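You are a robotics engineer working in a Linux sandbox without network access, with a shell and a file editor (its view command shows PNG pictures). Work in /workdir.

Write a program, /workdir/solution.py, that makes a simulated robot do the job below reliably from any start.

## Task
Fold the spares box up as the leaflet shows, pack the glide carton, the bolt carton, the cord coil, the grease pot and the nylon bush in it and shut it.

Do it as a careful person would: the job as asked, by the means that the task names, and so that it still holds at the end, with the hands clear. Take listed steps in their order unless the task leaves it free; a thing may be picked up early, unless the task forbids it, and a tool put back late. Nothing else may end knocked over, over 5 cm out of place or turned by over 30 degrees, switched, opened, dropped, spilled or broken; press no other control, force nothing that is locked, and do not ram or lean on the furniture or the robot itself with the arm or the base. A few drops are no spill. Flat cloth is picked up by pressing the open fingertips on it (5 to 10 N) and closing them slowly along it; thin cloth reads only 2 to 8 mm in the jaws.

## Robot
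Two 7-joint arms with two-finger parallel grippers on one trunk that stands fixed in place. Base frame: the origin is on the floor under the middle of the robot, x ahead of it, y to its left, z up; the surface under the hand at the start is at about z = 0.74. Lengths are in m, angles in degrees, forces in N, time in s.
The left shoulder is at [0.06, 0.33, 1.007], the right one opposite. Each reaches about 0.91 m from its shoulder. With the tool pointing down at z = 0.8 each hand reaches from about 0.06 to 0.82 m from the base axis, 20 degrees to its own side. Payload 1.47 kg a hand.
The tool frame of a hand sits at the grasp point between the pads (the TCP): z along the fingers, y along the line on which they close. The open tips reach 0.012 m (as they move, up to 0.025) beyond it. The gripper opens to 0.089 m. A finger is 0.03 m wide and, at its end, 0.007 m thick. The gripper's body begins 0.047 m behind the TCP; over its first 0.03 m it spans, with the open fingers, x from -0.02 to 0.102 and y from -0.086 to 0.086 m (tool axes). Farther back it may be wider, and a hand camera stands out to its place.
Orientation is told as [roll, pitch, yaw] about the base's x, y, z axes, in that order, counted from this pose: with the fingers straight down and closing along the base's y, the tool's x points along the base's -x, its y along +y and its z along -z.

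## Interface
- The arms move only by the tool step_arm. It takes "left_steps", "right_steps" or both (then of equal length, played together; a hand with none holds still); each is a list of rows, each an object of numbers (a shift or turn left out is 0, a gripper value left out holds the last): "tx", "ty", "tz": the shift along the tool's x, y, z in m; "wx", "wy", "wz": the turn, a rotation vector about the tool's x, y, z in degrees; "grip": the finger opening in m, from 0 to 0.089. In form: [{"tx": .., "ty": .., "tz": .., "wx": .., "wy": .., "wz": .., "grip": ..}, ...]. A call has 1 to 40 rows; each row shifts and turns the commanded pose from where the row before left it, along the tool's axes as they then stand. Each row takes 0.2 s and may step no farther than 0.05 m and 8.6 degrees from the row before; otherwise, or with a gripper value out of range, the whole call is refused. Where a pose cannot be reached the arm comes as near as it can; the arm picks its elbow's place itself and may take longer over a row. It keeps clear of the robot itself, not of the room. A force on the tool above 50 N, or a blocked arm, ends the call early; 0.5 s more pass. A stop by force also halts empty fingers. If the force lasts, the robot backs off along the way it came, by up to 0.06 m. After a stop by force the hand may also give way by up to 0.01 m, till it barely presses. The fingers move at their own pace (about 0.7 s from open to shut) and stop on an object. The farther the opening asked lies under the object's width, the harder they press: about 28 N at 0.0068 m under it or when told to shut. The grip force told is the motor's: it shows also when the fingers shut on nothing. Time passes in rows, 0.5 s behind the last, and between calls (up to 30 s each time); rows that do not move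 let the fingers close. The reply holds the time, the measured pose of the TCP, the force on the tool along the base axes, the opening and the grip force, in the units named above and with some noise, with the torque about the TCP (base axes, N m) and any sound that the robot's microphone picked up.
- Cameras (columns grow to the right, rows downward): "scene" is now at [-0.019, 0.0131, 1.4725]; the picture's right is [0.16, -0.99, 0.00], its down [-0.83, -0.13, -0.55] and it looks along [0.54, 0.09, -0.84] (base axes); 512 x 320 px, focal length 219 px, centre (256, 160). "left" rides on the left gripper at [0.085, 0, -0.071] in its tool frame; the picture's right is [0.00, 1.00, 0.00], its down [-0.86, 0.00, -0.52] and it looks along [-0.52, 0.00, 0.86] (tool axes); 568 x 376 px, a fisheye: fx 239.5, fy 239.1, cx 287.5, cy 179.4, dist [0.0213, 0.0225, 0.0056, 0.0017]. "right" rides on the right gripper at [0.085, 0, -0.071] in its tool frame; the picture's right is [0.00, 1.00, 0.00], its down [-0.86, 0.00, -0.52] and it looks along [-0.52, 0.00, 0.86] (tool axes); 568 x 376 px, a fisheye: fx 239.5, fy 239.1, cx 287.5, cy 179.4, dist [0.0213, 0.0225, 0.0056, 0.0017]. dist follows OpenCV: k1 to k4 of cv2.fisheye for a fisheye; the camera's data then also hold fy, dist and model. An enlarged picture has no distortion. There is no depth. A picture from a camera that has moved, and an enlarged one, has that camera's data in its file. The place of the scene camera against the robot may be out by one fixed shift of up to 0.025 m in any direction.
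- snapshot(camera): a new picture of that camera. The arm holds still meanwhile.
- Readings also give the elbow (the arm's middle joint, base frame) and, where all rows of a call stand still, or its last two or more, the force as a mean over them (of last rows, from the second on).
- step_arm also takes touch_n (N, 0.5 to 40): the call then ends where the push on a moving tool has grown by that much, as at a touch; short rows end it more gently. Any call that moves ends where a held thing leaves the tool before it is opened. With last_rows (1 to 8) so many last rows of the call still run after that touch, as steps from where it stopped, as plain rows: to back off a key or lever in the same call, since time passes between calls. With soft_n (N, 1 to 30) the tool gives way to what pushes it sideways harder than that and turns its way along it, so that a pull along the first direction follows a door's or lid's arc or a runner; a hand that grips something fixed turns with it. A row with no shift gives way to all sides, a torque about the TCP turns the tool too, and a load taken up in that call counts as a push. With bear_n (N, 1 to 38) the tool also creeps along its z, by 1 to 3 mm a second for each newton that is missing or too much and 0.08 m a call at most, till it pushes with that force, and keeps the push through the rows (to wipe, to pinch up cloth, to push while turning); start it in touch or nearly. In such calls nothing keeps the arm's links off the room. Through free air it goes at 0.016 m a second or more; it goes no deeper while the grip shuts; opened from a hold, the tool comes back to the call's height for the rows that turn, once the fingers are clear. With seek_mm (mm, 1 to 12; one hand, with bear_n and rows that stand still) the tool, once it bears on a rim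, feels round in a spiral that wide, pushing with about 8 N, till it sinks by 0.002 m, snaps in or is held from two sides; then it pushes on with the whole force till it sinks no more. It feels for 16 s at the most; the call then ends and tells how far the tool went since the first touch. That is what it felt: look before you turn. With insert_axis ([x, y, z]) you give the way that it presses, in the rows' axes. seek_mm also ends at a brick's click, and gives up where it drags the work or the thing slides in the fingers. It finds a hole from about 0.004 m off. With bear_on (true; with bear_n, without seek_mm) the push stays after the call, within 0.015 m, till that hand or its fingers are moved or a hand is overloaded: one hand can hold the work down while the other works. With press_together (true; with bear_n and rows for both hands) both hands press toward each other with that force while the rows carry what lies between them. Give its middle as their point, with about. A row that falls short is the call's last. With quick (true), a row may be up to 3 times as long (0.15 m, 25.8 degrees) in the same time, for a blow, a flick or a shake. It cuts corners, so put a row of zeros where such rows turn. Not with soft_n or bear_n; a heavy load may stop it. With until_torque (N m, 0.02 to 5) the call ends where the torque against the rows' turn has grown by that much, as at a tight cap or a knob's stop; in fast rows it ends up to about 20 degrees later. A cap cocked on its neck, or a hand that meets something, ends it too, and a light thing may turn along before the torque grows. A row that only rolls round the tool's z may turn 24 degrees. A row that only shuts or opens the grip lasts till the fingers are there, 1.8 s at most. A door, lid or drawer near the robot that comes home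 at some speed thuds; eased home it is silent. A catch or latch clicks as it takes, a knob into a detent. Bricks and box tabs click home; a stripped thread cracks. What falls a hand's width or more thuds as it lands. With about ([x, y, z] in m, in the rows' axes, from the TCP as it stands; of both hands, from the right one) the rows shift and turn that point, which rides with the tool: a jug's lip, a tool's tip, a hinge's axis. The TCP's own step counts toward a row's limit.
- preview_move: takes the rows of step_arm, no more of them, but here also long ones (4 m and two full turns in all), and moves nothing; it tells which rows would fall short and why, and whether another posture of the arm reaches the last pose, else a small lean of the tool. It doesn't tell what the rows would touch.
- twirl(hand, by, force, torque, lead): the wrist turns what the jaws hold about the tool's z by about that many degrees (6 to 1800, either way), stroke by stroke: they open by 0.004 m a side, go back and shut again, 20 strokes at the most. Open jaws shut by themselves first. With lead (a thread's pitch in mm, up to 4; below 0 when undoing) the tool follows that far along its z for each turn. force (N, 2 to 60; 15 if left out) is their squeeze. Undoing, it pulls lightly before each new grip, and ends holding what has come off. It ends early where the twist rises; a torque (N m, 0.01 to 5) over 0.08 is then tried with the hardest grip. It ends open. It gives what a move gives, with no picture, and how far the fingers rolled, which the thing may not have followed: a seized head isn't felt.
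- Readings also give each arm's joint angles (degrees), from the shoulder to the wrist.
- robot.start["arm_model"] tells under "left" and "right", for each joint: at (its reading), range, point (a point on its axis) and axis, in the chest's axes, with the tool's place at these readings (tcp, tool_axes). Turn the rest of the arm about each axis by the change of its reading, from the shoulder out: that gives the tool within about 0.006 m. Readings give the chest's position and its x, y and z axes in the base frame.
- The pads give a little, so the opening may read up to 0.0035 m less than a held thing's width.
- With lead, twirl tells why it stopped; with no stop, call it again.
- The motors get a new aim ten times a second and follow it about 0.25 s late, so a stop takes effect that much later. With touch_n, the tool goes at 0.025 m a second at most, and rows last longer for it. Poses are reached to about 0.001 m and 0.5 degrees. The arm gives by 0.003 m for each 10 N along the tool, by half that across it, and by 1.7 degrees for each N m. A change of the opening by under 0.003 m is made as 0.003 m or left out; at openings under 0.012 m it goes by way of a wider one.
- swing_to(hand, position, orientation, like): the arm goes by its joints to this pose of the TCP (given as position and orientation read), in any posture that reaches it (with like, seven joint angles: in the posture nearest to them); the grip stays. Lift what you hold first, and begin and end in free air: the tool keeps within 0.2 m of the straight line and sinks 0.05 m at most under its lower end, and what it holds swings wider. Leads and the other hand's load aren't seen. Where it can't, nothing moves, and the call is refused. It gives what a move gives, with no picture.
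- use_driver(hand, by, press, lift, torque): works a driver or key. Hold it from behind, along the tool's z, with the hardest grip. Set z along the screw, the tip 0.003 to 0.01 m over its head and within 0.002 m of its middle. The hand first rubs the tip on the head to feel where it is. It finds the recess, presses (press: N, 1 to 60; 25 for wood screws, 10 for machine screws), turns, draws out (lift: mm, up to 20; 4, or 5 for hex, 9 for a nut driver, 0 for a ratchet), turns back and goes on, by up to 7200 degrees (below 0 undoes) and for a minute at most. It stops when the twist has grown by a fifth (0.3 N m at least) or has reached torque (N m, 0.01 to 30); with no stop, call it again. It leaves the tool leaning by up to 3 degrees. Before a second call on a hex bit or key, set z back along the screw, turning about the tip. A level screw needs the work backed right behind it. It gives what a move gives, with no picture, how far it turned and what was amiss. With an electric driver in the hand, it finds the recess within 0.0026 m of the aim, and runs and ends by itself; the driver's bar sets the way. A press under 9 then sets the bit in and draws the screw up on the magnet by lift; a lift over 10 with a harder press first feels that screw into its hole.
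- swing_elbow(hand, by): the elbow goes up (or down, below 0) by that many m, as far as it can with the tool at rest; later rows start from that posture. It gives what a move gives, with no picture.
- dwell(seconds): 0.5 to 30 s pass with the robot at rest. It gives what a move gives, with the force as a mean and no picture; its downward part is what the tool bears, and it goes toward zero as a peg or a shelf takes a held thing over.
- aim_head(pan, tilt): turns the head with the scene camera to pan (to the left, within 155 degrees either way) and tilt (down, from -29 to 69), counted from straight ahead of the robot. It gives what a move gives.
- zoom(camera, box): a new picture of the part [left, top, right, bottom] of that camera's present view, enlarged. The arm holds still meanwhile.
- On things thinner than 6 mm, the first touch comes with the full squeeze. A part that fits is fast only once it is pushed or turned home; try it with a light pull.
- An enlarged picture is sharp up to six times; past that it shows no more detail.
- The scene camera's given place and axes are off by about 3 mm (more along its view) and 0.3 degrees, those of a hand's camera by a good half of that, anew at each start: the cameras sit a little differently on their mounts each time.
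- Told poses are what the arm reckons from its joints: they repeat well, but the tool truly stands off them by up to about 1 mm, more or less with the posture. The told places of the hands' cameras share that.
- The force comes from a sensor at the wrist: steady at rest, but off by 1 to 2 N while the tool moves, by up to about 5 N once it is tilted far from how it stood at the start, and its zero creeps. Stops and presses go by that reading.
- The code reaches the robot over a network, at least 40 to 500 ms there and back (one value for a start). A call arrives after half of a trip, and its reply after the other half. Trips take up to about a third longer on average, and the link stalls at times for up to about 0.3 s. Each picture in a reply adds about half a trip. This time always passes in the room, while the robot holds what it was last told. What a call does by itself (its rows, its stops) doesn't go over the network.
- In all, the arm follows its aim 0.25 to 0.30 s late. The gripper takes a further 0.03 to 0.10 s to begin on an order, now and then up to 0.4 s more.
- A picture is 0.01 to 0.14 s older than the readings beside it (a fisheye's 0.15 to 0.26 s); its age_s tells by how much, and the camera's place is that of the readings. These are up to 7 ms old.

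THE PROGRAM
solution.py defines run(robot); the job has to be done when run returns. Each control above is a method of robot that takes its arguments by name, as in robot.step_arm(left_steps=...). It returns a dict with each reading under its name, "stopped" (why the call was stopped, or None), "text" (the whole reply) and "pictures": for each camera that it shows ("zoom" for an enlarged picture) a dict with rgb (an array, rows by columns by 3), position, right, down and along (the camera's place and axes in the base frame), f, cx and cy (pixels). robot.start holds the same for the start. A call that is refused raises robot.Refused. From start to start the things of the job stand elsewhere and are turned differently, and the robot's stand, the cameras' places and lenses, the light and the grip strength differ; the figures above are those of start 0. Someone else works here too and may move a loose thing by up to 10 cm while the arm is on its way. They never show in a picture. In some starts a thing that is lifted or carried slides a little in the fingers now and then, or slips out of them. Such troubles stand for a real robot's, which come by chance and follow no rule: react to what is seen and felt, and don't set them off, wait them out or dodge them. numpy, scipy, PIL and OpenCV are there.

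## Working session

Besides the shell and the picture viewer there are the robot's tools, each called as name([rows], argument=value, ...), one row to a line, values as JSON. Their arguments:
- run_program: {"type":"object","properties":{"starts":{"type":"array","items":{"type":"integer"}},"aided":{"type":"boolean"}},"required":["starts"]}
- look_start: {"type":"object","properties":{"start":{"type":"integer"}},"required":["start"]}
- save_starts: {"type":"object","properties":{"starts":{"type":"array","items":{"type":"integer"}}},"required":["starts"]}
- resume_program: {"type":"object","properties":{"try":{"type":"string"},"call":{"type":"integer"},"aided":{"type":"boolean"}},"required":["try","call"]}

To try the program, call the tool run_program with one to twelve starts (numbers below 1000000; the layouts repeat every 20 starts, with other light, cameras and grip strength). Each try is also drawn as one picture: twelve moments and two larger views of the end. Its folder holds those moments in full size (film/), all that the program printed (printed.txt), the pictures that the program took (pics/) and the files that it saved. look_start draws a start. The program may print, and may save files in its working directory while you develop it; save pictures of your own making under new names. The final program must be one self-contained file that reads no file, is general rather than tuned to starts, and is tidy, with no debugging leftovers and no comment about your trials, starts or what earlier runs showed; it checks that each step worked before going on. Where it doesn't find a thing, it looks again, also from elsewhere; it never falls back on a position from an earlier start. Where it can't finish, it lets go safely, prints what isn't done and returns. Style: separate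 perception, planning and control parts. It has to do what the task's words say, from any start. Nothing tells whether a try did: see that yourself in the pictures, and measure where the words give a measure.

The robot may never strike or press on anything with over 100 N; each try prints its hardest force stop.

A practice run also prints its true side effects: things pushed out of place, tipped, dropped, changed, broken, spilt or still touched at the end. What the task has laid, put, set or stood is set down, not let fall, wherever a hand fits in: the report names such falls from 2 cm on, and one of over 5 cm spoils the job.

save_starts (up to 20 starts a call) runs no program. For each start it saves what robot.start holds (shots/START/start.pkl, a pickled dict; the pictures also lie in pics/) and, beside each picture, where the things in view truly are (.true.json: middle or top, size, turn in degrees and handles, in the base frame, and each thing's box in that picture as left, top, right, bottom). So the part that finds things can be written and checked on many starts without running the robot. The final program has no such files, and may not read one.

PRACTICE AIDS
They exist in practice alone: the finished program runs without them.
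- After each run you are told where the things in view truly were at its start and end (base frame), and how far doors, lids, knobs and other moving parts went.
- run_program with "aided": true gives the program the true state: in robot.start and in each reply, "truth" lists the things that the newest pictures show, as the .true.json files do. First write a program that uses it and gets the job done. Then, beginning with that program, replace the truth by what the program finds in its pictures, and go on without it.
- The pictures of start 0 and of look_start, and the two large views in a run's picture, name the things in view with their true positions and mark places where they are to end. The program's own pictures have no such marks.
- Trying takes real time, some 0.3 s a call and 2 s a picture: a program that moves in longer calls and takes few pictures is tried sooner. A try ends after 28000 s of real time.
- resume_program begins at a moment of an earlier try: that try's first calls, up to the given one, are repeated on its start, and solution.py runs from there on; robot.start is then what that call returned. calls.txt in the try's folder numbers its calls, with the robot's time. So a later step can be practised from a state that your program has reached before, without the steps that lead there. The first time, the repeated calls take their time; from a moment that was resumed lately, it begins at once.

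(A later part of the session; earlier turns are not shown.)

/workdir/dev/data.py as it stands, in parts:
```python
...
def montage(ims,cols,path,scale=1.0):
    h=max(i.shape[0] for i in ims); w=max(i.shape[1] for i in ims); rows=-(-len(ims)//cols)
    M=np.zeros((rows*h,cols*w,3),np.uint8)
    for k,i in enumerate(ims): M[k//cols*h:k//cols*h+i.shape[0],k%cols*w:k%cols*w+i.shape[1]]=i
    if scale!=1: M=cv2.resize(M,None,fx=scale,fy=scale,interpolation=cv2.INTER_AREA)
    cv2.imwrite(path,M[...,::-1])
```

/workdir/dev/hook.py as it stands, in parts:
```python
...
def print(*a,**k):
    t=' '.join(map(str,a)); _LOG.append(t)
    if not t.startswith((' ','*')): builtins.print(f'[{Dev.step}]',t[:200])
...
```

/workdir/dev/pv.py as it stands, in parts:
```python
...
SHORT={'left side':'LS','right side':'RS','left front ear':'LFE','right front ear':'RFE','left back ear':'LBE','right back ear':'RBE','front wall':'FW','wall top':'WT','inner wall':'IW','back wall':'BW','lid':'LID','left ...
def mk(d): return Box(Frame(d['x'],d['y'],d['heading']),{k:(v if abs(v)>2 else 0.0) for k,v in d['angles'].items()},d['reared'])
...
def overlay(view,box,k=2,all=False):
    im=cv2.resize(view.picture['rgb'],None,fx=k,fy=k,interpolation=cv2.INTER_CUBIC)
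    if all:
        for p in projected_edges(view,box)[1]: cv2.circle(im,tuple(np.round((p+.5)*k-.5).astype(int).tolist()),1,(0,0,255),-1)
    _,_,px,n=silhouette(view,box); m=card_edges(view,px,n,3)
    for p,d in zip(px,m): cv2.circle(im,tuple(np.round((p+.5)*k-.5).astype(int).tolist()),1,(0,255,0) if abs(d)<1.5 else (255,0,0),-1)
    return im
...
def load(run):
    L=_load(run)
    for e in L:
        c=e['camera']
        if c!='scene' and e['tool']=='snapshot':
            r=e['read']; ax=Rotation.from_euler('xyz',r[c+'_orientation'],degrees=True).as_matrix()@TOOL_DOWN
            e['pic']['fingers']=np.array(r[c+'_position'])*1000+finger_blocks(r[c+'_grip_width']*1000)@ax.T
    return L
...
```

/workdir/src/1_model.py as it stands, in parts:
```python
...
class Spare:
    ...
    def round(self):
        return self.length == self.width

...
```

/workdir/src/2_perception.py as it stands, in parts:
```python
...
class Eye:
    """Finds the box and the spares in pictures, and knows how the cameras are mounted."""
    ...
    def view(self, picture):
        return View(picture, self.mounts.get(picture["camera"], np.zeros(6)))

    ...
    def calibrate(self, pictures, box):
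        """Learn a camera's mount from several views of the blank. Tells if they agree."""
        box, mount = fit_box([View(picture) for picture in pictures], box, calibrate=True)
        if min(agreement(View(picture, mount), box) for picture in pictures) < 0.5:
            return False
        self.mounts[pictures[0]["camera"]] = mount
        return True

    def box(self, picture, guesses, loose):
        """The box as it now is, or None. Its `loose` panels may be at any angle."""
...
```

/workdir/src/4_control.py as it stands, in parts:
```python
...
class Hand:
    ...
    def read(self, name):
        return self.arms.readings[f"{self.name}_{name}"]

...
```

```bash
cd /workdir && cat src/5_job.py; cat dev/hook.py; cat dev/pv.py; cat dev/build.sh
```

```text
# ======================================================================================
# The job
# ======================================================================================

TRIES = 4
HEAD_VIEWS = ((12, 57), (35, 50), (-15, 45))


class Job:
    """The leaflet's steps in order, each looked at before the next one begins."""

    def __init__(self, robot):
        self.arms = Arms(robot)
        self.left, self.right = self.arms[LEFT], self.arms[RIGHT]
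        self.eye = Eye()
        self.box = Box(WORKPLACE)
        self.front_locked = False
        self.just_doubted = False

    def steps(self):
        """What is to be done, as (words, function, arguments)."""
        steps = [("find the blank", self.find_blank, ())]
        steps += [(f"fold up the {side_panel(side)}", self.fold, (side_fold(side), SIDES_STATION))
                  for side in (LEFT, RIGHT)]
        steps += [(f"fold in the {SIDE_NAMES[side]} ears", self.fold_ears, (side,))
                  for side in (RIGHT, LEFT)]
        steps += [("roll and lock the front wall", self.roll_front, ()),
                  ("fold up the back wall", self.fold_back_wall, ()),
                  ("lay the lid on the table", self.set_reared, (True,))]
        steps += [(f"fold the {fold.panel}", self.fold, (fold, LID_STATION))
                  for fold in (flap_fold(), wing_fold(LEFT), wing_fold(RIGHT))]
        steps += [("set the tray down again", self.set_reared, (False,)),
                  ("pack the spares", self.pack, ()),
                  ("shut the lid", self.shut, ())]
        return steps

    def do(self):
        steps = self.steps()
        for index, (_, step, arguments) in enumerate(steps):
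            try:
                step(*arguments)
            except Fault as fault:
                print(f"Stopped: {fault}.")
                print("Not done: " + "; ".join(words for words, _, _ in steps[index:]) + ".")
                break
        else:
            print("The box is folded, packed and shut.")
        self.let_go()

    # ---- looking ---------------------------------------------------------------------

    def adopt(self, box):
        self.box = box
        self.arms.frame = box.frame

    def expect(self, angles):
        self.box = self.box.folded(angles)

    def search(self, view):
        """Look for the box with the head turned to (pan, tilt), the hands out of the way."""
        self.left.park()
        self.right.park()
        self.arms.call("aim_head", pan=view[0], tilt=view[1])
        self.adopt(self.eye.search(self.arms.picture("scene"), self.box))

    def find_blank(self):
        """Find the blank, and learn from it how the left hand's camera is mounted."""
        for view in HEAD_VIEWS:
            self.search(view)
            pictures = []
            with suppress(Fault):
                for yaw in (90, 180, 270):
                    self.left.fly(Pose(vec(40, 0, 250), yaw, gap=80))
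                    pictures.append(self.left.picture())
                if self.eye.calibrate(pictures, self.box):
                    return self.survey()
        raise Fault("the blank is not to be seen")

    def survey(self, loose=(), before=None):
        """Look at the whole box. It may be as expected, or still as it was before."""
        self.right.park()
        for view in (None, *HEAD_VIEWS):
            if view:
                self.search(view)
            guesses = [self.box]
            if before and (before.angles, before.reared) != (self.box.angles, self.box.reared):
                guesses.append(replace(before, frame=self.box.frame))
            self.left.fly(survey_pose(self.box))
            box = self.eye.box(self.left.picture(), guesses, loose)
            if box:
                return self.adopt(box)
        raise Fault("the box is not to be seen")

    def confirm(self, hand):
        """A last look from where the hand is. After an alarm the fresh survey is trusted."""
        self.just_doubted = not self.just_doubted and self.eye.moved(hand.picture(), self.box)
        if self.just_doubted:
            raise Fault("the box seems to have been moved")

    def ensure(self, done, attempt, station, loose=()):
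        """Bring the box to the station and try until the step is seen to be done."""
        for _ in range(TRIES):
            if done():
                return
            before = self.box
            try:
                self.bring(station)
                attempt()
            except Fault as fault:
                print(f"Trying again: {fault}.")
                self.let_go()
            self.survey(loose, before)
        if not done():
            raise Fault(f"still not done after {TRIES} tries")

    def let_go(self):
        """Open what is gripped and take both hands up and away, as far as they will go."""
        for hand in (self.right, self.left):
            try:
                hand.sync()
                if hand.gripping:
                    hand.grip(min(hand.width + 16, 89))
                hand.park()
            except Fault as fault:
                print(f"While letting go: {fault}.")

    # ---- moving the box --------------------------------------------------------------

    def bring(self, station):
        """A standing wall is a handle; a flat blank is only dragged into reach."""
        flat = self.box.angles["left side"] < 60
        tolerance = (120, 180) if flat else (15, 5)
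        for _ in range(TRIES):
            if station is None or self.box.reared or self.box.frame.near(station, *tolerance):
                return
            if flat:
                self.left.hold(Pose(vec(30, 0), 270, gap=50), 14)
                self.left.slide(replace(station, heading=self.box.frame.heading))
                self.left.lift_off()
            else:
                self.left.pinch(wall_grip(LEFT, 0, 180, z=24))
                self.left.slide(station)
                self.left.unpinch()
            self.adopt(replace(self.box, frame=self.arms.frame))
            self.survey()
        if not self.box.frame.near(station, *tolerance):
            raise Fault("the box does not follow the hand")

    # ---- folding ---------------------------------------------------------------------

    def hold_and_hover(self, holder, hold, newton, hover):
        """One hand holds the card down, the other hovers. The left one goes first."""
        worker = self.arms[-holder.side]
        if worker is self.left:
            worker.fly(hover)
        holder.hold(hold, newton)
        if worker is self.right:
            worker.fly(hover)
        self.confirm(worker)

    def fold(self, fold, station):
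        self.ensure(lambda: self.box.angles[fold.panel] >= fold.least,
                    lambda: self.raise_panel(fold), station, [fold.panel])

    def raise_panel(self, fold):
        worker, holder = self.arms[fold.side], self.arms[-fold.side]
        beyond = fold.length + 8
        self.hold_and_hover(holder, fold.holder, 26, fold.pad(beyond, 100))
        if self.box.angles[fold.panel] < 8:
            self.lift_edge(worker, fold)
        worker.move(fold.pad(beyond, 3, 44), step=10)
        worker.move(*fold.bend(), step=4, settle=2)
        self.arms.wait(fold.hold)
        worker.move(*fold.unbend())
        holder.lift_off()

    def lift_edge(self, hand, fold):
        """No finger fits under a flat panel: friction on its cut edge lifts it."""
        hand.move(fold.pad(fold.length + 7, 7), settle=3)
        hand.tare()
        hand.move(fold.pad(fold.length + 7, 2), settle=3)
        if not hand.push(-Z, 2, stiffness=3, stride=1, tries=9):
            raise Fault("the fingertip does not find the table")
        hand.shift(-12 * fold.out - fold.dip * Z, step=2, settle=2)
        hand.push(-fold.out, 11, stiffness=1.8, stride=5, tries=5)
        hand.move(*fold.edge_arc(hand.pose), settle=2)
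        slipped = hand.force @ fold.out < 3
        hand.shift(26 * fold.out, step=5, settle=1)
        hand.sync()
        if slipped:
            raise Fault(f"the edge of the {fold.panel} slipped off the finger")

    def fold_ears(self, side):
        ears = [EarFold(side, end) for end in (FRONT, BACK)]

        def unfolded():
            return [ear for ear in ears if self.box.angles[ear.panel] < ear.least]

        self.ensure(lambda: not unfolded(), lambda: self.sweep_ears(unfolded()),
                    SIDES_STATION, [ear.panel for ear in ears])

    def sweep_ears(self, ears):
        worker, holder = self.arms[ears[0].side], self.arms[-ears[0].side]
        self.hold_and_hover(holder, floor_holder(holder.side), 20,
                            ears[0].approach()[0].at_height(100))
        for ear in ears:
            worker.travel(worker.pose.shifted(V * ear.side * 20),
                          ear.approach()[0].at_height(100))
            worker.move(*ear.approach(), step=15)
            worker.move(*ear.sweep(), step=6)
            worker.move(*ear.pinch(), step=3, settle=3)
            self.arms.wait(ear.hold)
            worker.move(*ear.leave(), step=10)
        holder.lift_off()

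    def roll_front(self):
        self.ensure(lambda: self.front_locked and self.box.angles["front wall"] > 75,
                    self.roll_and_lock, SIDES_STATION, ["front wall"])

    def roll_and_lock(self):
        roll, left, right = FrontRoll(), self.left, self.right
        left.park()
        right.pinch(wall_grip(RIGHT, 42, -180))
        right.slide(FRONT_STATION)
        self.adopt(replace(self.box, frame=FRONT_STATION))
        left.fly(roll.under_end(12, clear=14).at_height(100))
        self.confirm(left)
        grip = right.pose
        right.move(grip.pitched(5.5, 74), twist=1, settle=2)
        left.move(roll.under_end(12, clear=14), step=20)
        left.move(roll.under_end(12), step=3, settle=2)
        right.move(grip.shifted(-2.5 * Z), twist=1, settle=2)
        left.move(*roll.raise_wall(), step=6, settle=2)
        left.move(*roll.fold_over(), step=4, settle=2)
        left.move(*roll.straddle(), settle=2)
        left.move(*roll.fold_down(), step=4, settle=2)
        self.lock_tabs(roll)
        self.expect(dict.fromkeys(LOCKED_PANELS, 90.0))
        left.park()
        right.shift(2.5 * Z)
        right.slide(LID_STATION)
        right.unpinch()
        self.adopt(replace(self.box, frame=LID_STATION))

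    def lock_tabs(self, roll):
        """Squeeze the double wall shut, then press its top until the tabs click home."""
        left, clicks = self.left, self.arms.clicks
        left.move(*roll.push_tabs(), step=3, settle=2)
        left.move(roll.squeeze(14, 9, gap=0), settle=3)
        left.move(roll.squeeze(12, 15, gap=0), step=1, settle=3)
        left.move(roll.squeeze(12, 9, gap=0), step=1, settle=3)
        thickness = left.width
        left.move(roll.squeeze(14, 12, gap=36), settle=3)
        left.move(left.pose.at_height(85))
        left.travel(roll.on_wall_top().at_height(85))
        left.move(roll.on_wall_top(), settle=2)
        left.push(-Z, 26, stiffness=3, stride=4, tries=8)
        left.shift(40 * Z, step=10)
        self.front_locked = thickness < 12 and self.arms.clicks > clicks

    def fold_back_wall(self):
        self.ensure(lambda: self.box.angles["back wall"] >= 28, self.raise_back_wall,
                    LID_STATION, ["back wall"])

    def raise_back_wall(self):
        """The right hand tips the box so that the left one gets under the lid."""
        left, right = self.left, self.right
        beside = wing_hook(16).shifted(30 * V)
        left.fly(beside.shifted(60 * Z))
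        right.pinch(wall_grip(RIGHT, 0, 0))
        self.confirm(right)
        grip = right.pose
        left.move(beside)
        right.move(grip.pitched(-9, -74), twist=1, settle=2)
        left.move(wing_hook(16), step=6, settle=2)
        right.move(grip.shifted(-1.5 * Z), twist=1, settle=2)
        left.move(*[wing_hook(a) for a in [*range(16, 97, 4), 98]], step=10, settle=2)
        self.arms.wait(10)
        left.move(*[wing_hook(a) for a in range(90, 29, -6)], step=10, settle=2)
        left.shift(50 * V)
        right.unpinch()

    def set_reared(self, reared):
        self.ensure(lambda: self.box.reared == reared, self.tip_over, None, ["back wall"])

    def tip_over(self):
        """Rock the box about the back wall's hinge, onto its lid or back onto its floor."""
        start = self.box.angles["back wall"] + 16
        pose = on_reared_tray if self.box.reared else inside_lid
        self.left.fly(pose(start).shifted(40 * Z), height=200)
        self.confirm(self.left)
        self.left.move(*[pose(a) for a in [*np.arange(start, 2, -3), 1]], step=7, settle=2)
        self.left.shift(100 * Z)
        self.box = replace(self.box, reared=not self.box.reared)

    # ---- packing ---------------------------------------------------------------------

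    def pack(self):
        self.bring(LID_STATION)
        self.left.park()
        packed = []
        for _ in range(len(SPARES) + 2 * TRIES):
            waiting = [spare for spare in SPARES if spare not in packed]
            if not waiting:
                return
            try:
                self.pack_spare(waiting[0])
            except Fault as fault:
                print(f"Trying again: {fault}.")
                self.let_go()
                self.survey()
                self.bring(LID_STATION)
                self.left.park()
            packed = self.look_inside()
        if len(packed) < len(SPARES):
            raise Fault("not in the box: " + ", ".join(s.name for s in SPARES if s not in packed))

    def spares_in(self, picture, centre, reach):
        seen = {spare: self.eye.spare(spare, picture, centre, reach, self.box) for spare in SPARES}
        return {spare: sighting for spare, sighting in seen.items() if sighting}

    def look_inside(self):
        """The spares that lie in the box."""
        self.right.fly(Pose(vec(-45, -10, 130), -180, gap=80), height=130)
        seen = self.spares_in(self.right.picture(), self.box.frame, 80)
        return [spare for spare in seen if self.box.holds(seen[spare].frame)]

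    def find(self, spare):
        """Where the spare is, and those around it."""
        for place in LOOKOUTS:
            self.right.fly(lookout_pose(place, self.box.frame))
            seen = self.spares_in(self.right.picture(), place, 220)
            if spare in seen:
                return seen
        raise Fault(f"the {spare.name} is not to be seen")

    def take(self, spare):
        """Come down on the spare, looking again on the way, and grip it."""
        right, seen = self.right, self.find(spare)
        pick = pick_pose(spare, seen, self.box.frame)
        for height in (60, SPARE_HEIGHT - GRIP_HEIGHT + 8):
            right.travel(pick.shifted(height * Z))
            last = seen[spare].frame
            seen[spare] = self.eye.spare(spare, right.picture(), last, 20, self.box)
            if not seen[spare] or not seen[spare].frame.near(last, 6, 180):
                raise Fault(f"the {spare.name} is not where it was")
            pick = pick_pose(spare, seen, self.box.frame)
        right.move(pick.shifted(height * Z))
        right.move(pick, step=3, touch_n=3)
        right.grip(spare.length - 7)
        if not right.gripping or abs(right.width - spare.length) > 4:
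            raise Fault(f"the fingers have missed the {spare.name}")
        return pick

    def set_down(self, spare, pose):
        """Carry the spare to that pose, and let go once it is felt to stand."""
        right = self.right
        pose = pose.opened(right.gap)
        right.travel(*carry_path(right.pose, pose))
        if not right.gripping:
            raise Fault(f"the {spare.name} has slipped out")
        self.confirm(right)
        right.move(pose.shifted(30 * Z), step=10, touch_n=4)
        right.follow([pose.shifted(6 * Z)], step=3, touch_n=3) or right.follow(
            [pose.shifted(-4 * Z)], step=1.5, touch_n=2)
        if right.tip[2] > pose.tip[2] + 10:
            raise Fault(f"something is in the way of the {spare.name}")
        right.grip(spare.length + 6)
        right.move(right.pose.at_height(OVER_WALL), step=10)

    def pack_spare(self, spare):
        pick = self.take(spare)
        try:
            self.set_down(spare, slot_pose(spare))
        except Fault:
            if self.right.gripping:
                self.set_down(spare, pick)
            raise

    # ---- shutting --------------------------------------------------------------------

    def shut(self):
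        self.ensure(lambda: self.box.angles["lid"] > 82 and self.box.angles["back wall"] > 82,
                    self.tuck_lid, LID_STATION, ["back wall", "lid"])

    def tuck_lid(self):
        """The right hand holds the box against the lid's spring, then guides the flap in."""
        left, right = self.left, self.right
        start = self.box.angles["back wall"] - 4
        behind = behind_lid(start).shifted(19 * U)
        left.fly(behind.at_height(220), height=220)
        right.hold(corner_holder(), 20)
        self.confirm(right)
        left.move(behind, *[behind_lid(a) for a in np.arange(start, 91, 3)], step=15)
        left.move(*[on_lid(a) for a in range(90, 44, -5)], step=10)
        left.move(*[on_lid(a) for a in range(43, 24, -2)], step=5, settle=2)
        right.shift(vec(-3, -3, 10), step=3, settle=1)
        right.sync()
        right.travel(right.pose.shifted(vec(-50, 0, 4)), before_flap(-120, 64))
        right.move(before_flap(-90, 66), step=10)
        right.move(*[before_flap(u, z) for u, z in ((-82, 60), (-74, 55), (-66, 53.5), (-60, 54))],
                   step=3, settle=2)
        left.move(*[on_lid(a) for a in (20, 15, 11)], step=2, settle=2)
        right.shift(vec(-25, 0, 2), step=5)
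        left.move(on_lid(6), on_lid(2), step=2, settle=2)
        left.shift(30 * Z, step=3)
        right.shift(vec(-10, -60, 60))
        self.expect(dict.fromkeys(PANELS.keys() - {"floor"}, 90.0))


def run(robot):
    Job(robot).do()


# ---------------- development only ----------------
import pickle, traceback, time as _time
np.set_printoptions(precision=1, suppress=True, linewidth=200)
SHORT={'left side':'LS','right side':'RS','left front ear':'LFE','right front ear':'RFE','left back ear':'LBE','right back ear':'RBE','front wall':'FW','wall top':'WT','inner wall':'IW','back wall':'BW','lid':'LID','left lid wing':'LW','right lid wing':'RW','lid flap':'FL'}
import builtins
_LOG=[]
def print(*a,**k):
    t=' '.join(map(str,a)); _LOG.append(t)
    if not t.startswith((' ','*')): builtins.print(f'[{Dev.step}]',t[:200])
class Dev:
    T={}; log=[]; step=''; job=None; last={}; calls=0
def _note(r):
    for t in r.get('truth',[]) or []: Dev.T[t['name']]=t
def truth_box():
    T=Dev.T; b=T['spares box']; ang={k:(T['spares box '+k]['now'] if 'spares box '+k in T else 0.0) for k in PANELS}
    reared=b['tilt']>12
    g=lambda n:complex(*T['spares box '+n]['pivot'][:2])*1000
    if reared: L=[(74,'back wall'),(122,'lid'),(260,'lid flap')]
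    else:
        L=[(86.5j,'left side'),(-86.5j,'right side'),(-74,'front wall'),(74,'back wall')]
        if abs(ang['lid'])<3: L+=[(74+48*cos(ang['back wall']),'lid'),(74+186*cos(ang['back wall']),'lid flap')]
    L=[(complex(a),g(n)) for a,n in L if 'spares box '+n in Dev.last]
    if not reared: L+=[(0,complex(*b['centre'][:2])*1000)]
    if len(L)<3: k=np.exp(1j*np.radians(b['yaw']+90)); a,w=np.array(L).T
    else: a,w=np.array(L).T; k=((w-w.mean())*np.conj(a-a.mean())).sum(); k/=abs(k)
    o=w.mean()-k*a.mean()
    return Box(Frame(o.real,o.imag,float(np.degrees(np.angle(k)))),ang,reared)
def truth_spare(sp):
    t=Dev.last.get(sp.name)
    return t and Sighting(Frame(t['centre'][0]*1000,t['centre'][1]*1000,t['yaw']),t['foot_top_z'][0]*1000-TABLE_Z)
def fmt(b):
    if b is None: return 'None'
    return f"({b.frame.x:.1f},{b.frame.y:.1f},{b.frame.heading:.1f}){'R' if b.reared else ''} "+' '.join(f"{v}{b.angles[k]:.0f}" for k,v in SHORT.items() if abs(b.angles[k])>1.5)
_call=Arms.call
def call(self,tool,**kw):
    r=_call(self,tool,**kw); _note(r); Dev.calls+=1
    if r.get('stopped') and kw.get('touch_n')!=2 and 'left the tool' not in r['text']: print('  STOP',Dev.calls,r['stopped'])
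    if tool=='swing_to': print('  swing',kw['hand'],kw['like'],r[kw['hand']+'_joint angles'])
    if 'heard' in r['text']: print('  ',Dev.calls,re.findall('heard:.*',r['text']))
    if tool in('snapshot','zoom'):
        name=kw['camera'] if tool=='snapshot' else 'zoom'; p=dict(r['pictures'][name]); p['rgb']=cv2.imencode('.png',p['rgb'])[1]
        Dev.last={t['name']:t for t in r.get('truth',[]) or []}
        try: tb=truth_box()
        except Exception: tb=None
        pk=lambda b:b and dict(x=b.frame.x,y=b.frame.y,heading=b.frame.heading,angles=b.angles,reared=b.reared)
        import sys
        Dev.log.append(dict(pic=p,camera=kw['camera'],tool=tool,step=Dev.step,by=[f.name for f in traceback.extract_stack() if f.name not in('picture','call')][-1],call=Dev.calls,truth=Dev.last,box=pk(tb),guess=pk(Dev.job.box),read={k:v for k,v in self.readings.items() if k.startswith(('left_','right_','clock'))}))
    return r
Arms.call=call
def safe_truth():
    try: return truth_box()
    except Exception: return None
def _trace(cls,name,after):
    f=getattr(cls,name)
    def g(self,*a,**k):
        r=f(self,*a,**k); after(self,r,*a); return r
    setattr(cls,name,g)
_trace(Eye,'box',lambda s,r,pic,*a:setattr(Dev,'ag',agreement(s.view(pic),r) if r else 0))
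def _sp(s,r,sp,pic,c,reach,*a):
    t=truth_spare(sp)
    if reach<100 and (r or reach<50): print('  see',sp.name,reach,r and Dev.job.box.frame.to_local(r.frame.to_base(r.base*Z)),'err',r and t and np.array([r.frame.x-t.frame.x,r.frame.y-t.frame.y,r.base-t.base]))
_trace(Eye,'spare',_sp)
_trace(Hand,'unwind',lambda s,r,*a:None)
def hs(h): return f"{h.name[0].upper()}{h.tip} F{h.force} w{h.width:.1f}/{h.read('gripper_force'):.0f}N"
_trace(Job,'survey',lambda s,r,*a:print(f"  [{Dev.calls} {s.arms.readings['clock']:.0f}s] {fmt(s.box)}"+f" ag{Dev.ag:.2f}"+('' if not Dev.last else '\n     truth '+fmt(safe_truth()))))
_trace(Hand,'grip',lambda s,r,*a:print('  grip',a,hs(s)))
_trace(Hand,'push',lambda s,r,*a:VERBOSE and print('  push',r,hs(s)))
_trace(Hand,'slide',lambda s,r,*a:print('  slid',hs(s)))
_trace(Hand,'move',lambda s,r,*a:VERBOSE and VERBOSE>1 and print('    mv',Dev.calls,hs(s)))
def run(robot):
    job=Dev.job=Job(robot); _note(robot.start); t0=_time.time()
    steps=job.steps()
    def named(w,f):
        def g(*a): Dev.step=w; print('*',w); f(*a)
        return g
    steps=[(w,named(w,f),a) for w,f,a in steps]
    if FIRST:
        for h in job.arms.hands.values():
            if h.read('gripper_force')>5: h.gap=0
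        job.front_locked=FIRST>5
        if TRUTH: job.box=Box(Frame(*TRUTH[:3]),{k:float(TRUTH[3].get(SHORT.get(k),0)) for k in PANELS},TRUTH[4]); job.adopt(job.box); job.survey()
        else: job.arms.picture('scene'); job.arms.picture('left'); job.adopt(truth_box())
    job.steps=lambda:steps[FIRST:LAST]
    try: job.do()
    except Exception: print(traceback.format_exc()[-190:]); print(' ',traceback.format_exc())
    print('robot time',job.arms.readings['clock'],'calls',Dev.calls,'pics',len(Dev.log),'real',round(_time.time()-t0))
    open('log.txt','w').write('\n'.join(_LOG)+'\n')
    pickle.dump(Dev.log,open('log.pkl','wb'))
import sys; sys.path.insert(0,'/workdir/dev')
from data import *
import time
exec(open('/workdir/src/1_model.py').read()+open('/workdir/src/2_perception.py').read()+open('/workdir/src/3_planning.py').read())
np.set_printoptions(precision=2,suppress=True,linewidth=200)
SHORT={'left side':'LS','right side':'RS','left front ear':'LFE','right front ear':'RFE','left back ear':'LBE','right back ear':'RBE','front wall':'FW','wall top':'WT','inner wall':'IW','back wall':'BW','lid':'LID','left lid wing':'LW','right lid wing':'RW','lid flap':'FL'}
def mk(d): return Box(Frame(d['x'],d['y'],d['heading']),{k:(v if abs(v)>2 else 0.0) for k,v in d['angles'].items()},d['reared'])
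def err(b,t): return np.array([b.frame.x-t.frame.x,b.frame.y-t.frame.y,b.frame.heading-t.frame.heading])
def overlay(view,box,k=2,all=False):
    im=cv2.resize(view.picture['rgb'],None,fx=k,fy=k,interpolation=cv2.INTER_CUBIC)
    if all:
        for p in projected_edges(view,box)[1]: cv2.circle(im,tuple(np.round((p+.5)*k-.5).astype(int).tolist()),1,(0,0,255),-1)
    _,_,px,n=silhouette(view,box); m=card_edges(view,px,n,3)
    for p,d in zip(px,m): cv2.circle(im,tuple(np.round((p+.5)*k-.5).astype(int).tolist()),1,(0,255,0) if abs(d)<1.5 else (255,0,0),-1)
    return im
_load=load
def load(run):
    L=_load(run)
    for e in L:
        c=e['camera']
        if c!='scene' and e['tool']=='snapshot':
            r=e['read']; ax=Rotation.from_euler('xyz',r[c+'_orientation'],degrees=True).as_matrix()@TOOL_DOWN
            e['pic']['fingers']=np.array(r[c+'_position'])*1000+finger_blocks(r[c+'_grip_width']*1000)@ax.T
    return L
def tsp(e,sp):
    t=e['truth'].get(sp.name)
    return t and Sighting(Frame(t['centre'][0]*1000,t['centre'][1]*1000,t['yaw']),t['foot_top_z'][0]*1000-TABLE_Z)
def serr(s,t,sp):
    return 'None' if s is None else 'T?' if t is None else f"({s.frame.x-t.frame.x:+.1f},{s.frame.y-t.frame.y:+.1f},{0 if sp.round else wrap(s.frame.heading-t.frame.heading,180):+.0f},b{s.base-t.base:+.0f})"
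def sov(view,sp,s,im=None):
    im=view.picture['rgb'].copy() if im is None else im
    for p in view.project(s.frame.to_base(sp.outline[::3]+Z*(s.base+sp.edge))): cv2.circle(im,tuple(np.round(p).astype(int).tolist()),1,(255,0,255),-1)
    return im
#!/bin/sh
# build.sh            -> final program
# build.sh TRUTH FIRST LAST VERBOSE -> development build
cd /workdir
cat src/[1-5]_*.py > solution.py
if [ -n "$1" ]; then echo "TRUTH,FIRST,LAST,VERBOSE=$1,${2:-0},${3:-None},${4:-0}" >> solution.py; cat dev/hook.py >> solution.py; fi
python3 -c "import solution" && rm -rf __pycache__
```

```bash
cd /workdir && ls runs | tail -5; for s in 5 11; do echo == $s; sed -n '/lid flap/,$p' runs/049_start$s/log.txt | grep -v '    mv' | cut -c1-200; done
```

```text
048_start3
048_start8
049_start11
049_start5
049_start8
== 5
* fold the lid flap
  push True L[286.8  21.9   2.6] F[ 0.5 -0.2  1.1] w40.0/0N
  push True L[279.3  22.    2.2] F[10.5 -0.9  0.6] w41.6/5N
  [228 641s] (418.5,181.8,0.1)R LS90 RS90 LFE90 RFE90 LBE97 RBE99 FW90 WT90 IW90 BW39 FL57 ag0.89
     truth None
* fold the left lid wing
  push True L[199.3 110.1   2.6] F[ 0.5 -0.3  1.7] w40.0/0N
  push True L[199.8 101.    2.2] F[-0.9 10.2  4.4] w42.0/5N
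  [262 727s] (418.8,181.4,0.1)R LS90 RS90 LFE90 RFE90 LBE97 RBE99 FW90 WT90 IW90 BW39 LW89 FL57 ag0.90
     truth None
  [283 789s] (418.8,181.1,0.1)R LS90 RS90 LFE90 RFE90 LBE97 RBE99 FW90 WT90 IW90 BW39 LW89 FL57 ag0.88
     truth None
  [304 851s] (418.6,180.9,0.1)R LS90 RS90 LFE90 RFE90 LBE97 RBE99 FW90 WT90 IW90 BW39 LW89 FL57 ag0.90
     truth None
  [325 913s] (418.4,180.8,0.2)R LS90 RS90 LFE90 RFE90 LBE97 RBE99 FW90 WT90 IW90 BW39 LW89 FL57 ag0.90
     truth None
Stopped: still not done after 4 tries.
Not done: fold the left lid wing; fold the right lid wing; set the tray down again; pack the spares; shut the lid.
robot time 918.0 calls 326 pics 30 real 1135
== 11
* fold the lid flap
  push True L[287.7  22.1   2.6] F[-0.4  0.3  2.9] w40.0/0N
  push True L[280.   22.2   2.4] F[10.5 -0.9  1.4] w42.0/5N
  [227 604s] (420.3,183.1,0.3)R LS90 RS90 LFE90 RFE90 LBE95 RBE96 FW89 WT90 IW90 BW39 FL65 ag0.73
     truth None
* fold the left lid wing
  push True L[199.9 109.6   3. ] F[-1.1 -0.4  2.1] w40.5/0N
  push True L[200.1  99.9   2.3] F[-0.4 10.7  1.6] w42.5/6N
  [262 688s] (417.7,183.4,0.2)R LS90 RS90 LFE90 RFE90 LBE95 RBE96 FW89 WT90 IW90 BW39 LW89 FL65 ag0.83
     truth None
  [283 749s] (418.1,182.8,0.3)R LS90 RS90 LFE90 RFE90 LBE95 RBE96 FW89 WT90 IW90 BW39 LW89 FL65 ag0.88
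     truth None
  STOP 297 stopped in row 10 (left hand): the force on the tool passed its limit at 50 N (the readings are from after the stop); the commanded pose is now the measured one
Trying again: the left hand was stopped: stopped in row 10 (left hand): the force on the tool passed its limit at 50 N (the readings are from after the stop); the commanded pose is now the measured on
  [303 790s] (416.7,182.6,-1.0)R LS90 RS90 LFE90 RFE90 LBE95 RBE96 FW89 WT90 IW90 BW39 LW89 FL65 ag0.82
     truth None
  [324 850s] (415.8,182.6,-0.9)R LS90 RS90 LFE90 RFE90 LBE95 RBE96 FW89 WT90 IW90 BW39 LW89 FL65 ag0.83
     truth None
Stopped: still not done after 4 tries.
Not done: fold the left lid wing; fold the right lid wing; set the tray down again; pack the spares; shut the lid.
robot time 854.8 calls 325 pics 30 real 1087
```

```bash
cd /workdir && sed -n '/fold the lid flap/,$p' runs/049_start8/log.txt | grep -v '    mv' | cut -c1-200 | head -120; cat dev/data.py
```

```text
* fold the lid flap
  push True L[287.2  21.7   2.6] F[-0.6  0.2  2.5] w39.9/0N
  push True L[278.3  23.    2.5] F[11.3 -0.1  0.2] w42.0/6N
  [228 606s] (429.2,185.7,-0.1)R LS90 RS90 LFE90 RFE90 LBE93 RBE97 FW89 WT90 IW90 BW39 FL79 ag0.72
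     truth None
* fold the left lid wing
  push True L[199.8 109.9   2.7] F[ 1.1 -0.1  2.2] w39.5/0N
  push True L[200.  100.    2.3] F[-0.3 10.2  4.3] w41.6/5N
  [262 688s] (426.7,183.9,0.0)R LS90 RS90 LFE90 RFE90 LBE93 RBE97 FW89 WT90 IW90 BW39 LW88 FL79 ag0.81
     truth None
  [283 747s] (427.5,183.5,-0.0)R LS90 RS90 LFE90 RFE90 LBE93 RBE97 FW89 WT90 IW90 BW39 LW88 FL79 ag0.78
     truth None
  [304 806s] (426.6,182.9,0.0)R LS90 RS90 LFE90 RFE90 LBE93 RBE97 FW89 WT90 IW90 BW39 LW98 FL79 ag0.77
     truth None
* fold the right lid wing
  push True R[ 200.1 -108.5    3.2] F[0.6 0.4 1.4] w39.9/0N
  push True R[ 201.  -101.1    2.2] F[ -3.6 -11.2   6.8] w42.0/6N
  [333 876s] (426.8,183.3,0.0)R LS90 RS90 LFE90 RFE90 LBE93 RBE97 FW89 WT90 IW90 BW39 LW98 RW93 FL79 ag0.79
     truth None
* set the tray down again
Trying again: the box seems to have been moved.
  [338 887s] (428.4,183.3,0.0)R LS90 RS90 LFE90 RFE90 LBE93 RBE97 FW89 WT90 IW90 BW38 LW98 RW93 FL79 ag0.78
     truth None
  [344 906s] (415.8,183.5,-0.1) LS90 RS90 LFE90 RFE90 LBE93 RBE97 FW89 WT90 IW90 BW40 LW98 RW93 FL79 ag0.86
     truth (416.1,182.0,0.3) LS89 RS91 LFE90 RFE90 LBE94 RBE96 FW89 WT89 IW90 BW40 LW95 RW93 FL57
* pack the spares
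  see grease pot 20 [  -8.4 -235.     9. ] err [0.9 2.5 0. ]
  see grease pot 20 [  -8.4 -234.     9. ] err [0.9 3.5 0. ]
  grip (35,) R[  -9.2 -234.    17.5] F[-0.2 -0.  -0.1] w41.6/27N
  grip (48,) R[25.6 50.8 10.1] F[ 0.3 -0.3  0.5] w47.9/0N
  see grease pot 80 [26.7 47.1  2.8] err [ 0.6 -0.5 -0.2]
  see cord coil 20 [ 162.5 -275.3    9. ] err [0.7 0.8 0. ]
  see cord coil 20 [ 162.5 -276.1    9. ] err [0.7 0.1 0. ]
  grip (45,) R[ 163.2 -275.9   18.3] F[-0.3  0.3  0. ] w52.5/27N
  grip (58,) R[24.9  1.   9.4] F[ 0.  -0.2  0.7] w58.4/0N
  see grease pot 80 [26.6 47.5  2.8] err [ 0.5 -0.  -0.2]
  see cord coil 80 [23.4  3.   2.8] err [-1.8  2.5 -0.2]
  see nylon bush 20 [  -5.5 -325.5    9. ] err [0.5 2.1 0. ]
  see nylon bush 20 None err None
Trying again: the nylon bush is not where it was.
  [390 987s] (415.7,183.5,-0.1) LS90 RS90 LFE90 RFE90 LBE93 RBE97 FW89 WT90 IW90 BW40 LW98 RW93 FL79 ag0.87
     truth (416.1,182.0,0.3) LS89 RS91 LFE90 RFE90 LBE94 RBE96 FW89 WT89 IW90 BW40 LW95 RW93 FL57
  see grease pot 80 [26.6 47.3  2.8] err [ 0.4 -0.3 -0.2]
  see cord coil 20 None err None
Trying again: the cord coil is not where it was.
  [402 1010s] (415.9,183.6,-0.1) LS90 RS90 LFE90 RFE90 LBE93 RBE97 FW89 WT90 IW90 BW40 LW98 RW93 FL79 ag0.87
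     truth (416.1,182.0,0.3) LS89 RS91 LFE90 RFE90 LBE94 RBE96 FW89 WT89 IW90 BW40 LW95 RW93 FL57
  see grease pot 80 [26.6 46.7  2.8] err [ 0.5 -0.8 -0.2]
  see cord coil 20 None err None
Trying again: the cord coil is not where it was.
  [414 1033s] (415.7,182.9,-0.0) LS90 RS90 LFE90 RFE90 LBE93 RBE97 FW89 WT90 IW90 BW40 LW98 RW93 FL79 ag0.86
     truth (416.1,182.0,0.3) LS89 RS91 LFE90 RFE90 LBE94 RBE96 FW89 WT89 IW90 BW40 LW95 RW93 FL57
  see grease pot 80 [27.  47.4  2.8] err [ 0.7 -0.7 -0.2]
  see cord coil 20 None err None
Trying again: the cord coil is not where it was.
  [426 1057s] (415.6,183.5,-0.1) LS90 RS90 LFE90 RFE90 LBE93 RBE97 FW89 WT90 IW90 BW40 LW98 RW93 FL79 ag0.85
     truth (416.1,182.0,0.3) LS89 RS91 LFE90 RFE90 LBE94 RBE96 FW89 WT89 IW90 BW40 LW95 RW93 FL57
  see grease pot 80 [26.9 47.3  2.8] err [ 0.5 -0.2 -0.2]
  see cord coil 20 None err None
Trying again: the cord coil is not where it was.
  [438 1080s] (415.7,183.2,-0.1) LS90 RS90 LFE90 RFE90 LBE93 RBE97 FW89 WT90 IW90 BW40 LW98 RW93 FL79 ag0.86
     truth (416.1,182.0,0.3) LS89 RS91 LFE90 RFE90 LBE94 RBE96 FW89 WT89 IW90 BW40 LW95 RW93 FL57
  see grease pot 80 [26.8 47.3  2.8] err [ 0.6 -0.5 -0.2]
  see cord coil 20 None err None
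Trying again: the cord coil is not where it was.
  [450 1103s] (415.6,183.4,-0.1) LS90 RS90 LFE90 RFE90 LBE93 RBE97 FW89 WT90 IW90 BW40 LW98 RW93 FL79 ag0.87
     truth (416.1,182.0,0.3) LS89 RS91 LFE90 RFE90 LBE94 RBE96 FW89 WT89 IW90 BW40 LW95 RW93 FL57
  see grease pot 80 [27.  47.1  2.8] err [ 0.7 -0.6 -0.2]
  see cord coil 20 None err None
Trying again: the cord coil is not where it was.
  [462 1127s] (415.9,183.6,-0.1) LS90 RS90 LFE90 RFE90 LBE93 RBE97 FW89 WT90 IW90 BW40 LW98 RW93 FL79 ag0.86
     truth (416.1,182.0,0.3) LS89 RS91 LFE90 RFE90 LBE94 RBE96 FW89 WT89 IW90 BW40 LW95 RW93 FL57
  see grease pot 80 [26.7 47.1  2.8] err [ 0.6 -0.3 -0.2]
  see cord coil 20 None err None
Trying again: the cord coil is not where it was.
  swing right [34.599999999999994, 0, 0, 110, 0, 70, 31.8] [32.4, -5.2, 4.0, 121.4, 0.6, 63.9, 36.4]
  [475 1152s] (415.6,183.2,-0.1) LS90 RS90 LFE90 RFE90 LBE93 RBE97 FW89 WT90 IW90 BW40 LW98 RW93 FL79 ag0.87
     truth (416.1,182.0,0.3) LS89 RS91 LFE90 RFE90 LBE94 RBE96 FW89 WT89 IW90 BW40 LW95 RW93 FL57
  see grease pot 80 [26.7 47.2  2.8] err [ 0.4 -0.7 -0.2]
  see cord coil 20 None err None
Trying again: the cord coil is not where it was.
  [487 1176s] (415.7,183.4,-0.0) LS90 RS90 LFE90 RFE90 LBE93 RBE97 FW89 WT90 IW90 BW40 LW98 RW93 FL79 ag0.87
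     truth (416.1,182.0,0.3) LS89 RS91 LFE90 RFE90 LBE94 RBE96 FW89 WT89 IW90 BW40 LW95 RW93 FL57
  see grease pot 80 [26.6 47.3  2.8] err [ 0.4 -0.3 -0.2]
  see cord coil 20 None err None
Trying again: the cord coil is not where it was.
  [499 1199s] (415.7,183.1,-0.0) LS90 RS90 LFE90 RFE90 LBE93 RBE97 FW89 WT90 IW90 BW40 LW98 RW93 FL79 ag0.87
     truth (416.1,182.0,0.3) LS89 RS91 LFE90 RFE90 LBE94 RBE96 FW89 WT89 IW90 BW40 LW95 RW93 FL57
  see grease pot 80 [27.1 47.8  2.8] err [ 0.8 -0.1 -0.2]
  see cord coil 20 None err None
Trying again: the cord coil is not where it was.
  [511 1222s] (415.4,183.2,-0.0) LS90 RS90 LFE90 RFE90 LBE93 RBE97 FW89 WT90 IW90 BW40 LW98 RW93 FL79 ag0.87
     truth (416.1,182.0,0.3) LS89 RS91 LFE90 RFE90 LBE94 RBE96 FW89 WT89 IW90 BW40 LW95 RW93 FL57
  see grease pot 80 [27.6 47.3  2.8] err [ 1.  -0.6 -0.2]
Stopped: not in the box: cord coil, nylon bush, glide carton, bolt carton.
Not done: pack the spares; shut the lid.
robot time 1231.8 calls 515 pics 98 real 1507
import pickle,cv2,numpy as np,glob
def load(run):
    L=pickle.load(open(f'/workdir/runs/{run}/log.pkl','rb'))
    for e in L: e['pic']['rgb']=cv2.imdecode(e['pic']['rgb'],1); e['pic']['camera']=e['camera']
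    return L
def montage(ims,cols,path,scale=1.0):
    h=max(i.shape[0] for i in ims); w=max(i.shape[1] for i in ims); rows=-(-len(ims)//cols)
    M=np.zeros((rows*h,cols*w,3),np.uint8)
    for k,i in enumerate(ims): M[k//cols*h:k//cols*h+i.shape[0],k%cols*w:k%cols*w+i.shape[1]]=i
    if scale!=1: M=cv2.resize(M,None,fx=scale,fy=scale,interpolation=cv2.INTER_AREA)
    cv2.imwrite(path,M[...,::-1])
```

```bash
cd /workdir && cat > dev/t5.py <<'E'
exec(open('/workdir/dev/pv.py').read())
ims=[]
for s,c in((5,262),(11,262),(8,262),(8,333)):
    L=load(f'049_start{s}')
    e=[e for e in L if e['call']==c][0]
    print(s,c,{SHORT[k]:round(e['truth']['spares box '+k]['now'],1) for k in SHORT if 'spares box '+k in e['truth']})
    ims.append(cv2.resize(e['pic']['rgb'][20:330,60:520],None,fx=1.6,fy=1.6,interpolation=cv2.INTER_CUBIC))
montage(ims,2,'/workdir/dev/m.png')
for s in (5,11,8):
    L=load(f'049_start{s}')
    for e in L:
        if 'wing' in e['step'] or 'flap' in e['step'] or 'tray' in e['step']:
            print(s,e['call'],e['by'],{SHORT[k]:round(e['truth']['spares box '+k]['now'],1) for k in ('left lid wing','right lid wing','lid flap','lid','back wall') if 'spares box '+k in e['truth']})
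E
python3 dev/t5.py
```

```text
5 262 {'LS': 89.1, 'RS': 91.2, 'LFE': 89.6, 'RFE': 89.6, 'LBE': 96.7, 'FW': 89.4, 'WT': 89.3, 'IW': 89.8}
11 262 {'LS': 89.1, 'RS': 91.3, 'LFE': 89.6, 'RFE': 89.6, 'LBE': 94.8, 'FW': 89.4, 'WT': 89.2, 'IW': 90.0}
8 262 {'LS': 89.1, 'RS': 91.2, 'LFE': 89.6, 'RFE': 89.6, 'FW': 89.4, 'WT': 89.4, 'IW': 89.8, 'LW': 93.5}
8 333 {'LS': 89.1, 'RS': 90.9, 'LFE': 89.6, 'RFE': 89.6, 'LBE': 93.5, 'FW': 89.4, 'WT': 89.3, 'IW': 89.9}
5 210 confirm {'LW': 1.4, 'RW': 0.3, 'FL': 0.1, 'LID': 0.1, 'BW': 38.3}
5 228 survey {}
5 241 confirm {'LW': 1.3, 'RW': 0.5, 'FL': 58.7, 'LID': 0.0, 'BW': 38.1}
5 262 survey {}
5 275 confirm {'LW': 95.9, 'RW': 0.5, 'FL': 58.7, 'LID': 0.0, 'BW': 38.1}
5 283 survey {}
5 296 confirm {'LW': 96.8, 'RW': 0.5, 'FL': 58.6, 'LID': 0.0, 'BW': 38.1}
5 304 survey {}
5 317 confirm {'LW': 96.8, 'RW': 0.5, 'FL': 58.6, 'LID': 0.0, 'BW': 38.1}
5 325 survey {}
11 208 confirm {'LW': 1.4, 'RW': 0.3, 'FL': 0.1, 'LID': 0.1, 'BW': 38.3}
11 227 survey {}
11 240 confirm {'LW': 1.3, 'RW': 0.3, 'FL': 58.4, 'LID': 0.0, 'BW': 38.3}
11 262 survey {}
11 275 confirm {'LW': 95.5, 'RW': 0.4, 'FL': 58.4, 'LID': 0.0, 'BW': 38.2}
11 283 survey {}
11 296 confirm {'LW': 95.5, 'RW': 0.4, 'FL': 58.4, 'LID': 0.0, 'BW': 38.2}
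11 303 survey {}
11 316 confirm {'LW': 95.5, 'RW': 0.4, 'FL': 58.3, 'LID': 0.0, 'BW': 38.2}
11 324 survey {}
8 209 confirm {'LW': 1.4, 'RW': 0.3, 'FL': 0.1, 'LID': 0.1, 'BW': 38.2}
8 228 survey {}
8 241 confirm {'LW': 1.3, 'RW': 0.5, 'FL': 57.5, 'LID': 0.0, 'BW': 38.1}
8 262 survey {'LW': 93.5}
8 275 confirm {'LW': 93.5, 'RW': 0.5, 'FL': 57.4, 'LID': 0.0, 'BW': 38.1}
8 283 survey {}
8 296 confirm {'LW': 95.3, 'RW': 0.5, 'FL': 57.4, 'LID': 0.0, 'BW': 38.0}
8 304 survey {'LW': 95.3}
8 315 confirm {'LW': 95.3, 'RW': 0.5, 'FL': 57.4, 'LID': 0.1, 'BW': 37.9}
8 333 survey {}
8 335 confirm {}
8 338 survey {'LW': 95.2}
8 344 survey {'LW': 95.2, 'RW': 93.4, 'FL': 57.3, 'LID': 0.2, 'BW': 40.3}
```

View /workdir/dev/m.png

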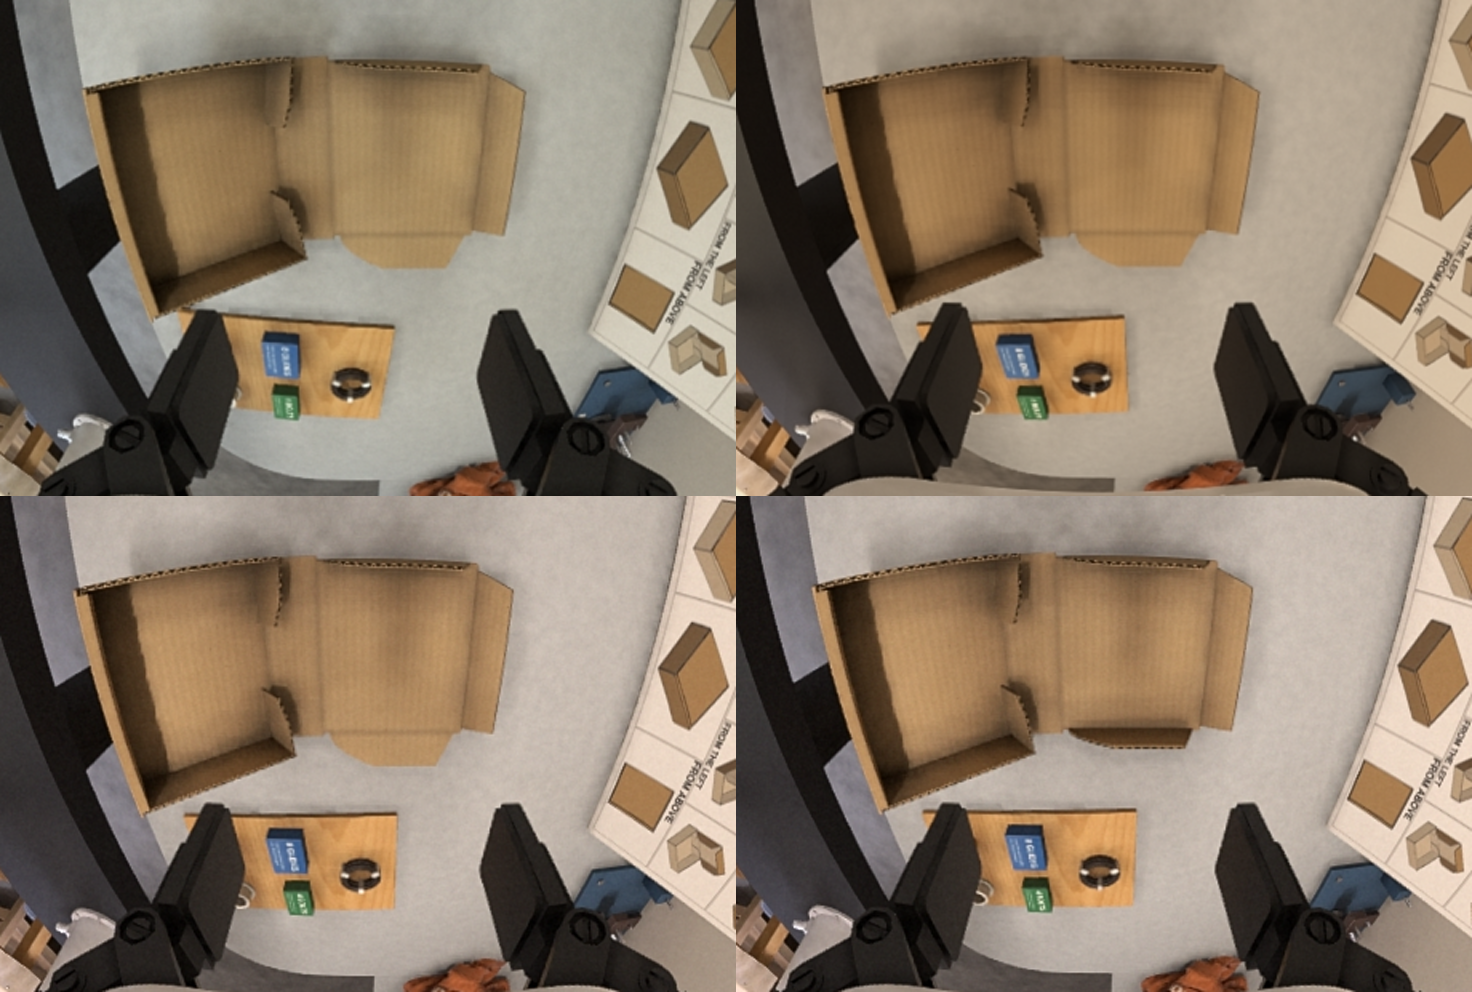

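```bash
cd /workdir && cat > dev/t5.py <<'E'
exec(open('/workdir/dev/pv.py').read())
def eye_for(L):
    E=Eye(); pics=[e['pic'] for e in L if e['by']=='find_blank']
    g=[e for e in L if e['by']=='find_blank'][0]['guess']
    E.calibrate(pics[:3],mk(g)); return E
ims=[]
for s,c,loose in((8,228,'lid flap'),(11,227,'lid flap'),(5,228,'lid flap'),(8,262,'left lid wing')):
    L=load(f'049_start{s}'); E=eye_for(L)
    e=[e for e in L if e['call']==c][0]
    g=mk(e['guess']); b=E.box(e['pic'],[g],[loose]); print(g.frame,b.frame,b.angles[loose],b.angles['back wall'])
    ims.append(overlay(E.view(e['pic']),b,2)[80:440,180:860])
montage(ims,2,'/workdir/dev/m.png')
E
python3 dev/t5.py; grep -B3 -A3 'lay the lid' runs/049_start8/log.txt | cut -c1-150;  sed -n '/lay the lid/,/lid flap/p' runs/049_start*/log.txt | grep -v '   mv' | cut -c1-150
```

```text
Frame(x=np.float64(420.7895467693824), y=np.float64(188.20219324497762), heading=np.float64(-0.45882829646605133)) Frame(x=np.float64(429.2275919348668), y=np.float64(185.68334835294084), heading=np.float64(-0.08255692316201652)) 78.85907818585906 39.1336550556845
Frame(x=np.float64(419.6184586529516), y=np.float64(185.81037842677858), heading=np.float64(-0.20027101100274136)) Frame(x=np.float64(420.3383067356014), y=np.float64(183.07716958210426), heading=np.float64(0.2910494128720946)) 65.17847492869184 39.44342865607159
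Frame(x=np.float64(421.2852798620649), y=np.float64(183.6441315042605), heading=np.float64(-0.11813785007350698)) Frame(x=np.float64(418.5011416331251), y=np.float64(181.75245482549892), heading=np.float64(0.10247412215833472)) 57.45299272481575 39.01173064645079
Frame(x=np.float64(429.2275919348668), y=np.float64(185.68334835294084), heading=np.float64(-0.08255692316201652)) Frame(x=np.float64(426.73621310179936), y=np.float64(183.85330281517147), heading=np.float64(0.03969807104223107)) 88.17663826124327 39.1336550556845
  grip (24,) R[  0.7 -85.7  11.6] F[ 0.1  0.3 -0.3] w24.1/0N
  [190 527s] (419.8,187.9,-0.6) LS90 RS90 LFE90 RFE90 LBE93 RBE97 FW89 WT90 IW90 BW42 ag0.94
     truth (419.9,186.9,-0.5) LS89 RS92 LFE90 RFE90 LBE94 RBE97 FW89 WT90 IW90 BW43
* lay the lid on the table
    mv 193 L[174.8  -0.3   4.9] F[-0.2  0.2  0.1] w0.0/21N
    mv 194 L[175.   -0.6 105.4] F[ 0.1 -0.5  0.1] w0.0/22N
  [196 540s] (420.8,188.2,-0.5)R LS90 RS90 LFE90 RFE90 LBE93 RBE97 FW89 WT90 IW90 BW39 ag0.85
* lay the lid on the table
  [195 537s] (419.6,185.8,-0.2)R LS90 RS90 LFE90 RFE90 LBE95 RBE96 FW89 WT90 IW90 BW39 ag0.86
     truth None
* fold the lid flap
* lay the lid on the table
  [197 572s] (421.3,183.6,-0.1)R LS90 RS90 LFE90 RFE90 LBE97 RBE99 FW90 WT90 IW90 BW39 ag0.92
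     truth None
* fold the lid flap
* lay the lid on the table
  [196 540s] (420.8,188.2,-0.5)R LS90 RS90 LFE90 RFE90 LBE93 RBE97 FW89 WT90 IW90 BW39 ag0.85
     truth None
* fold the lid flap
```

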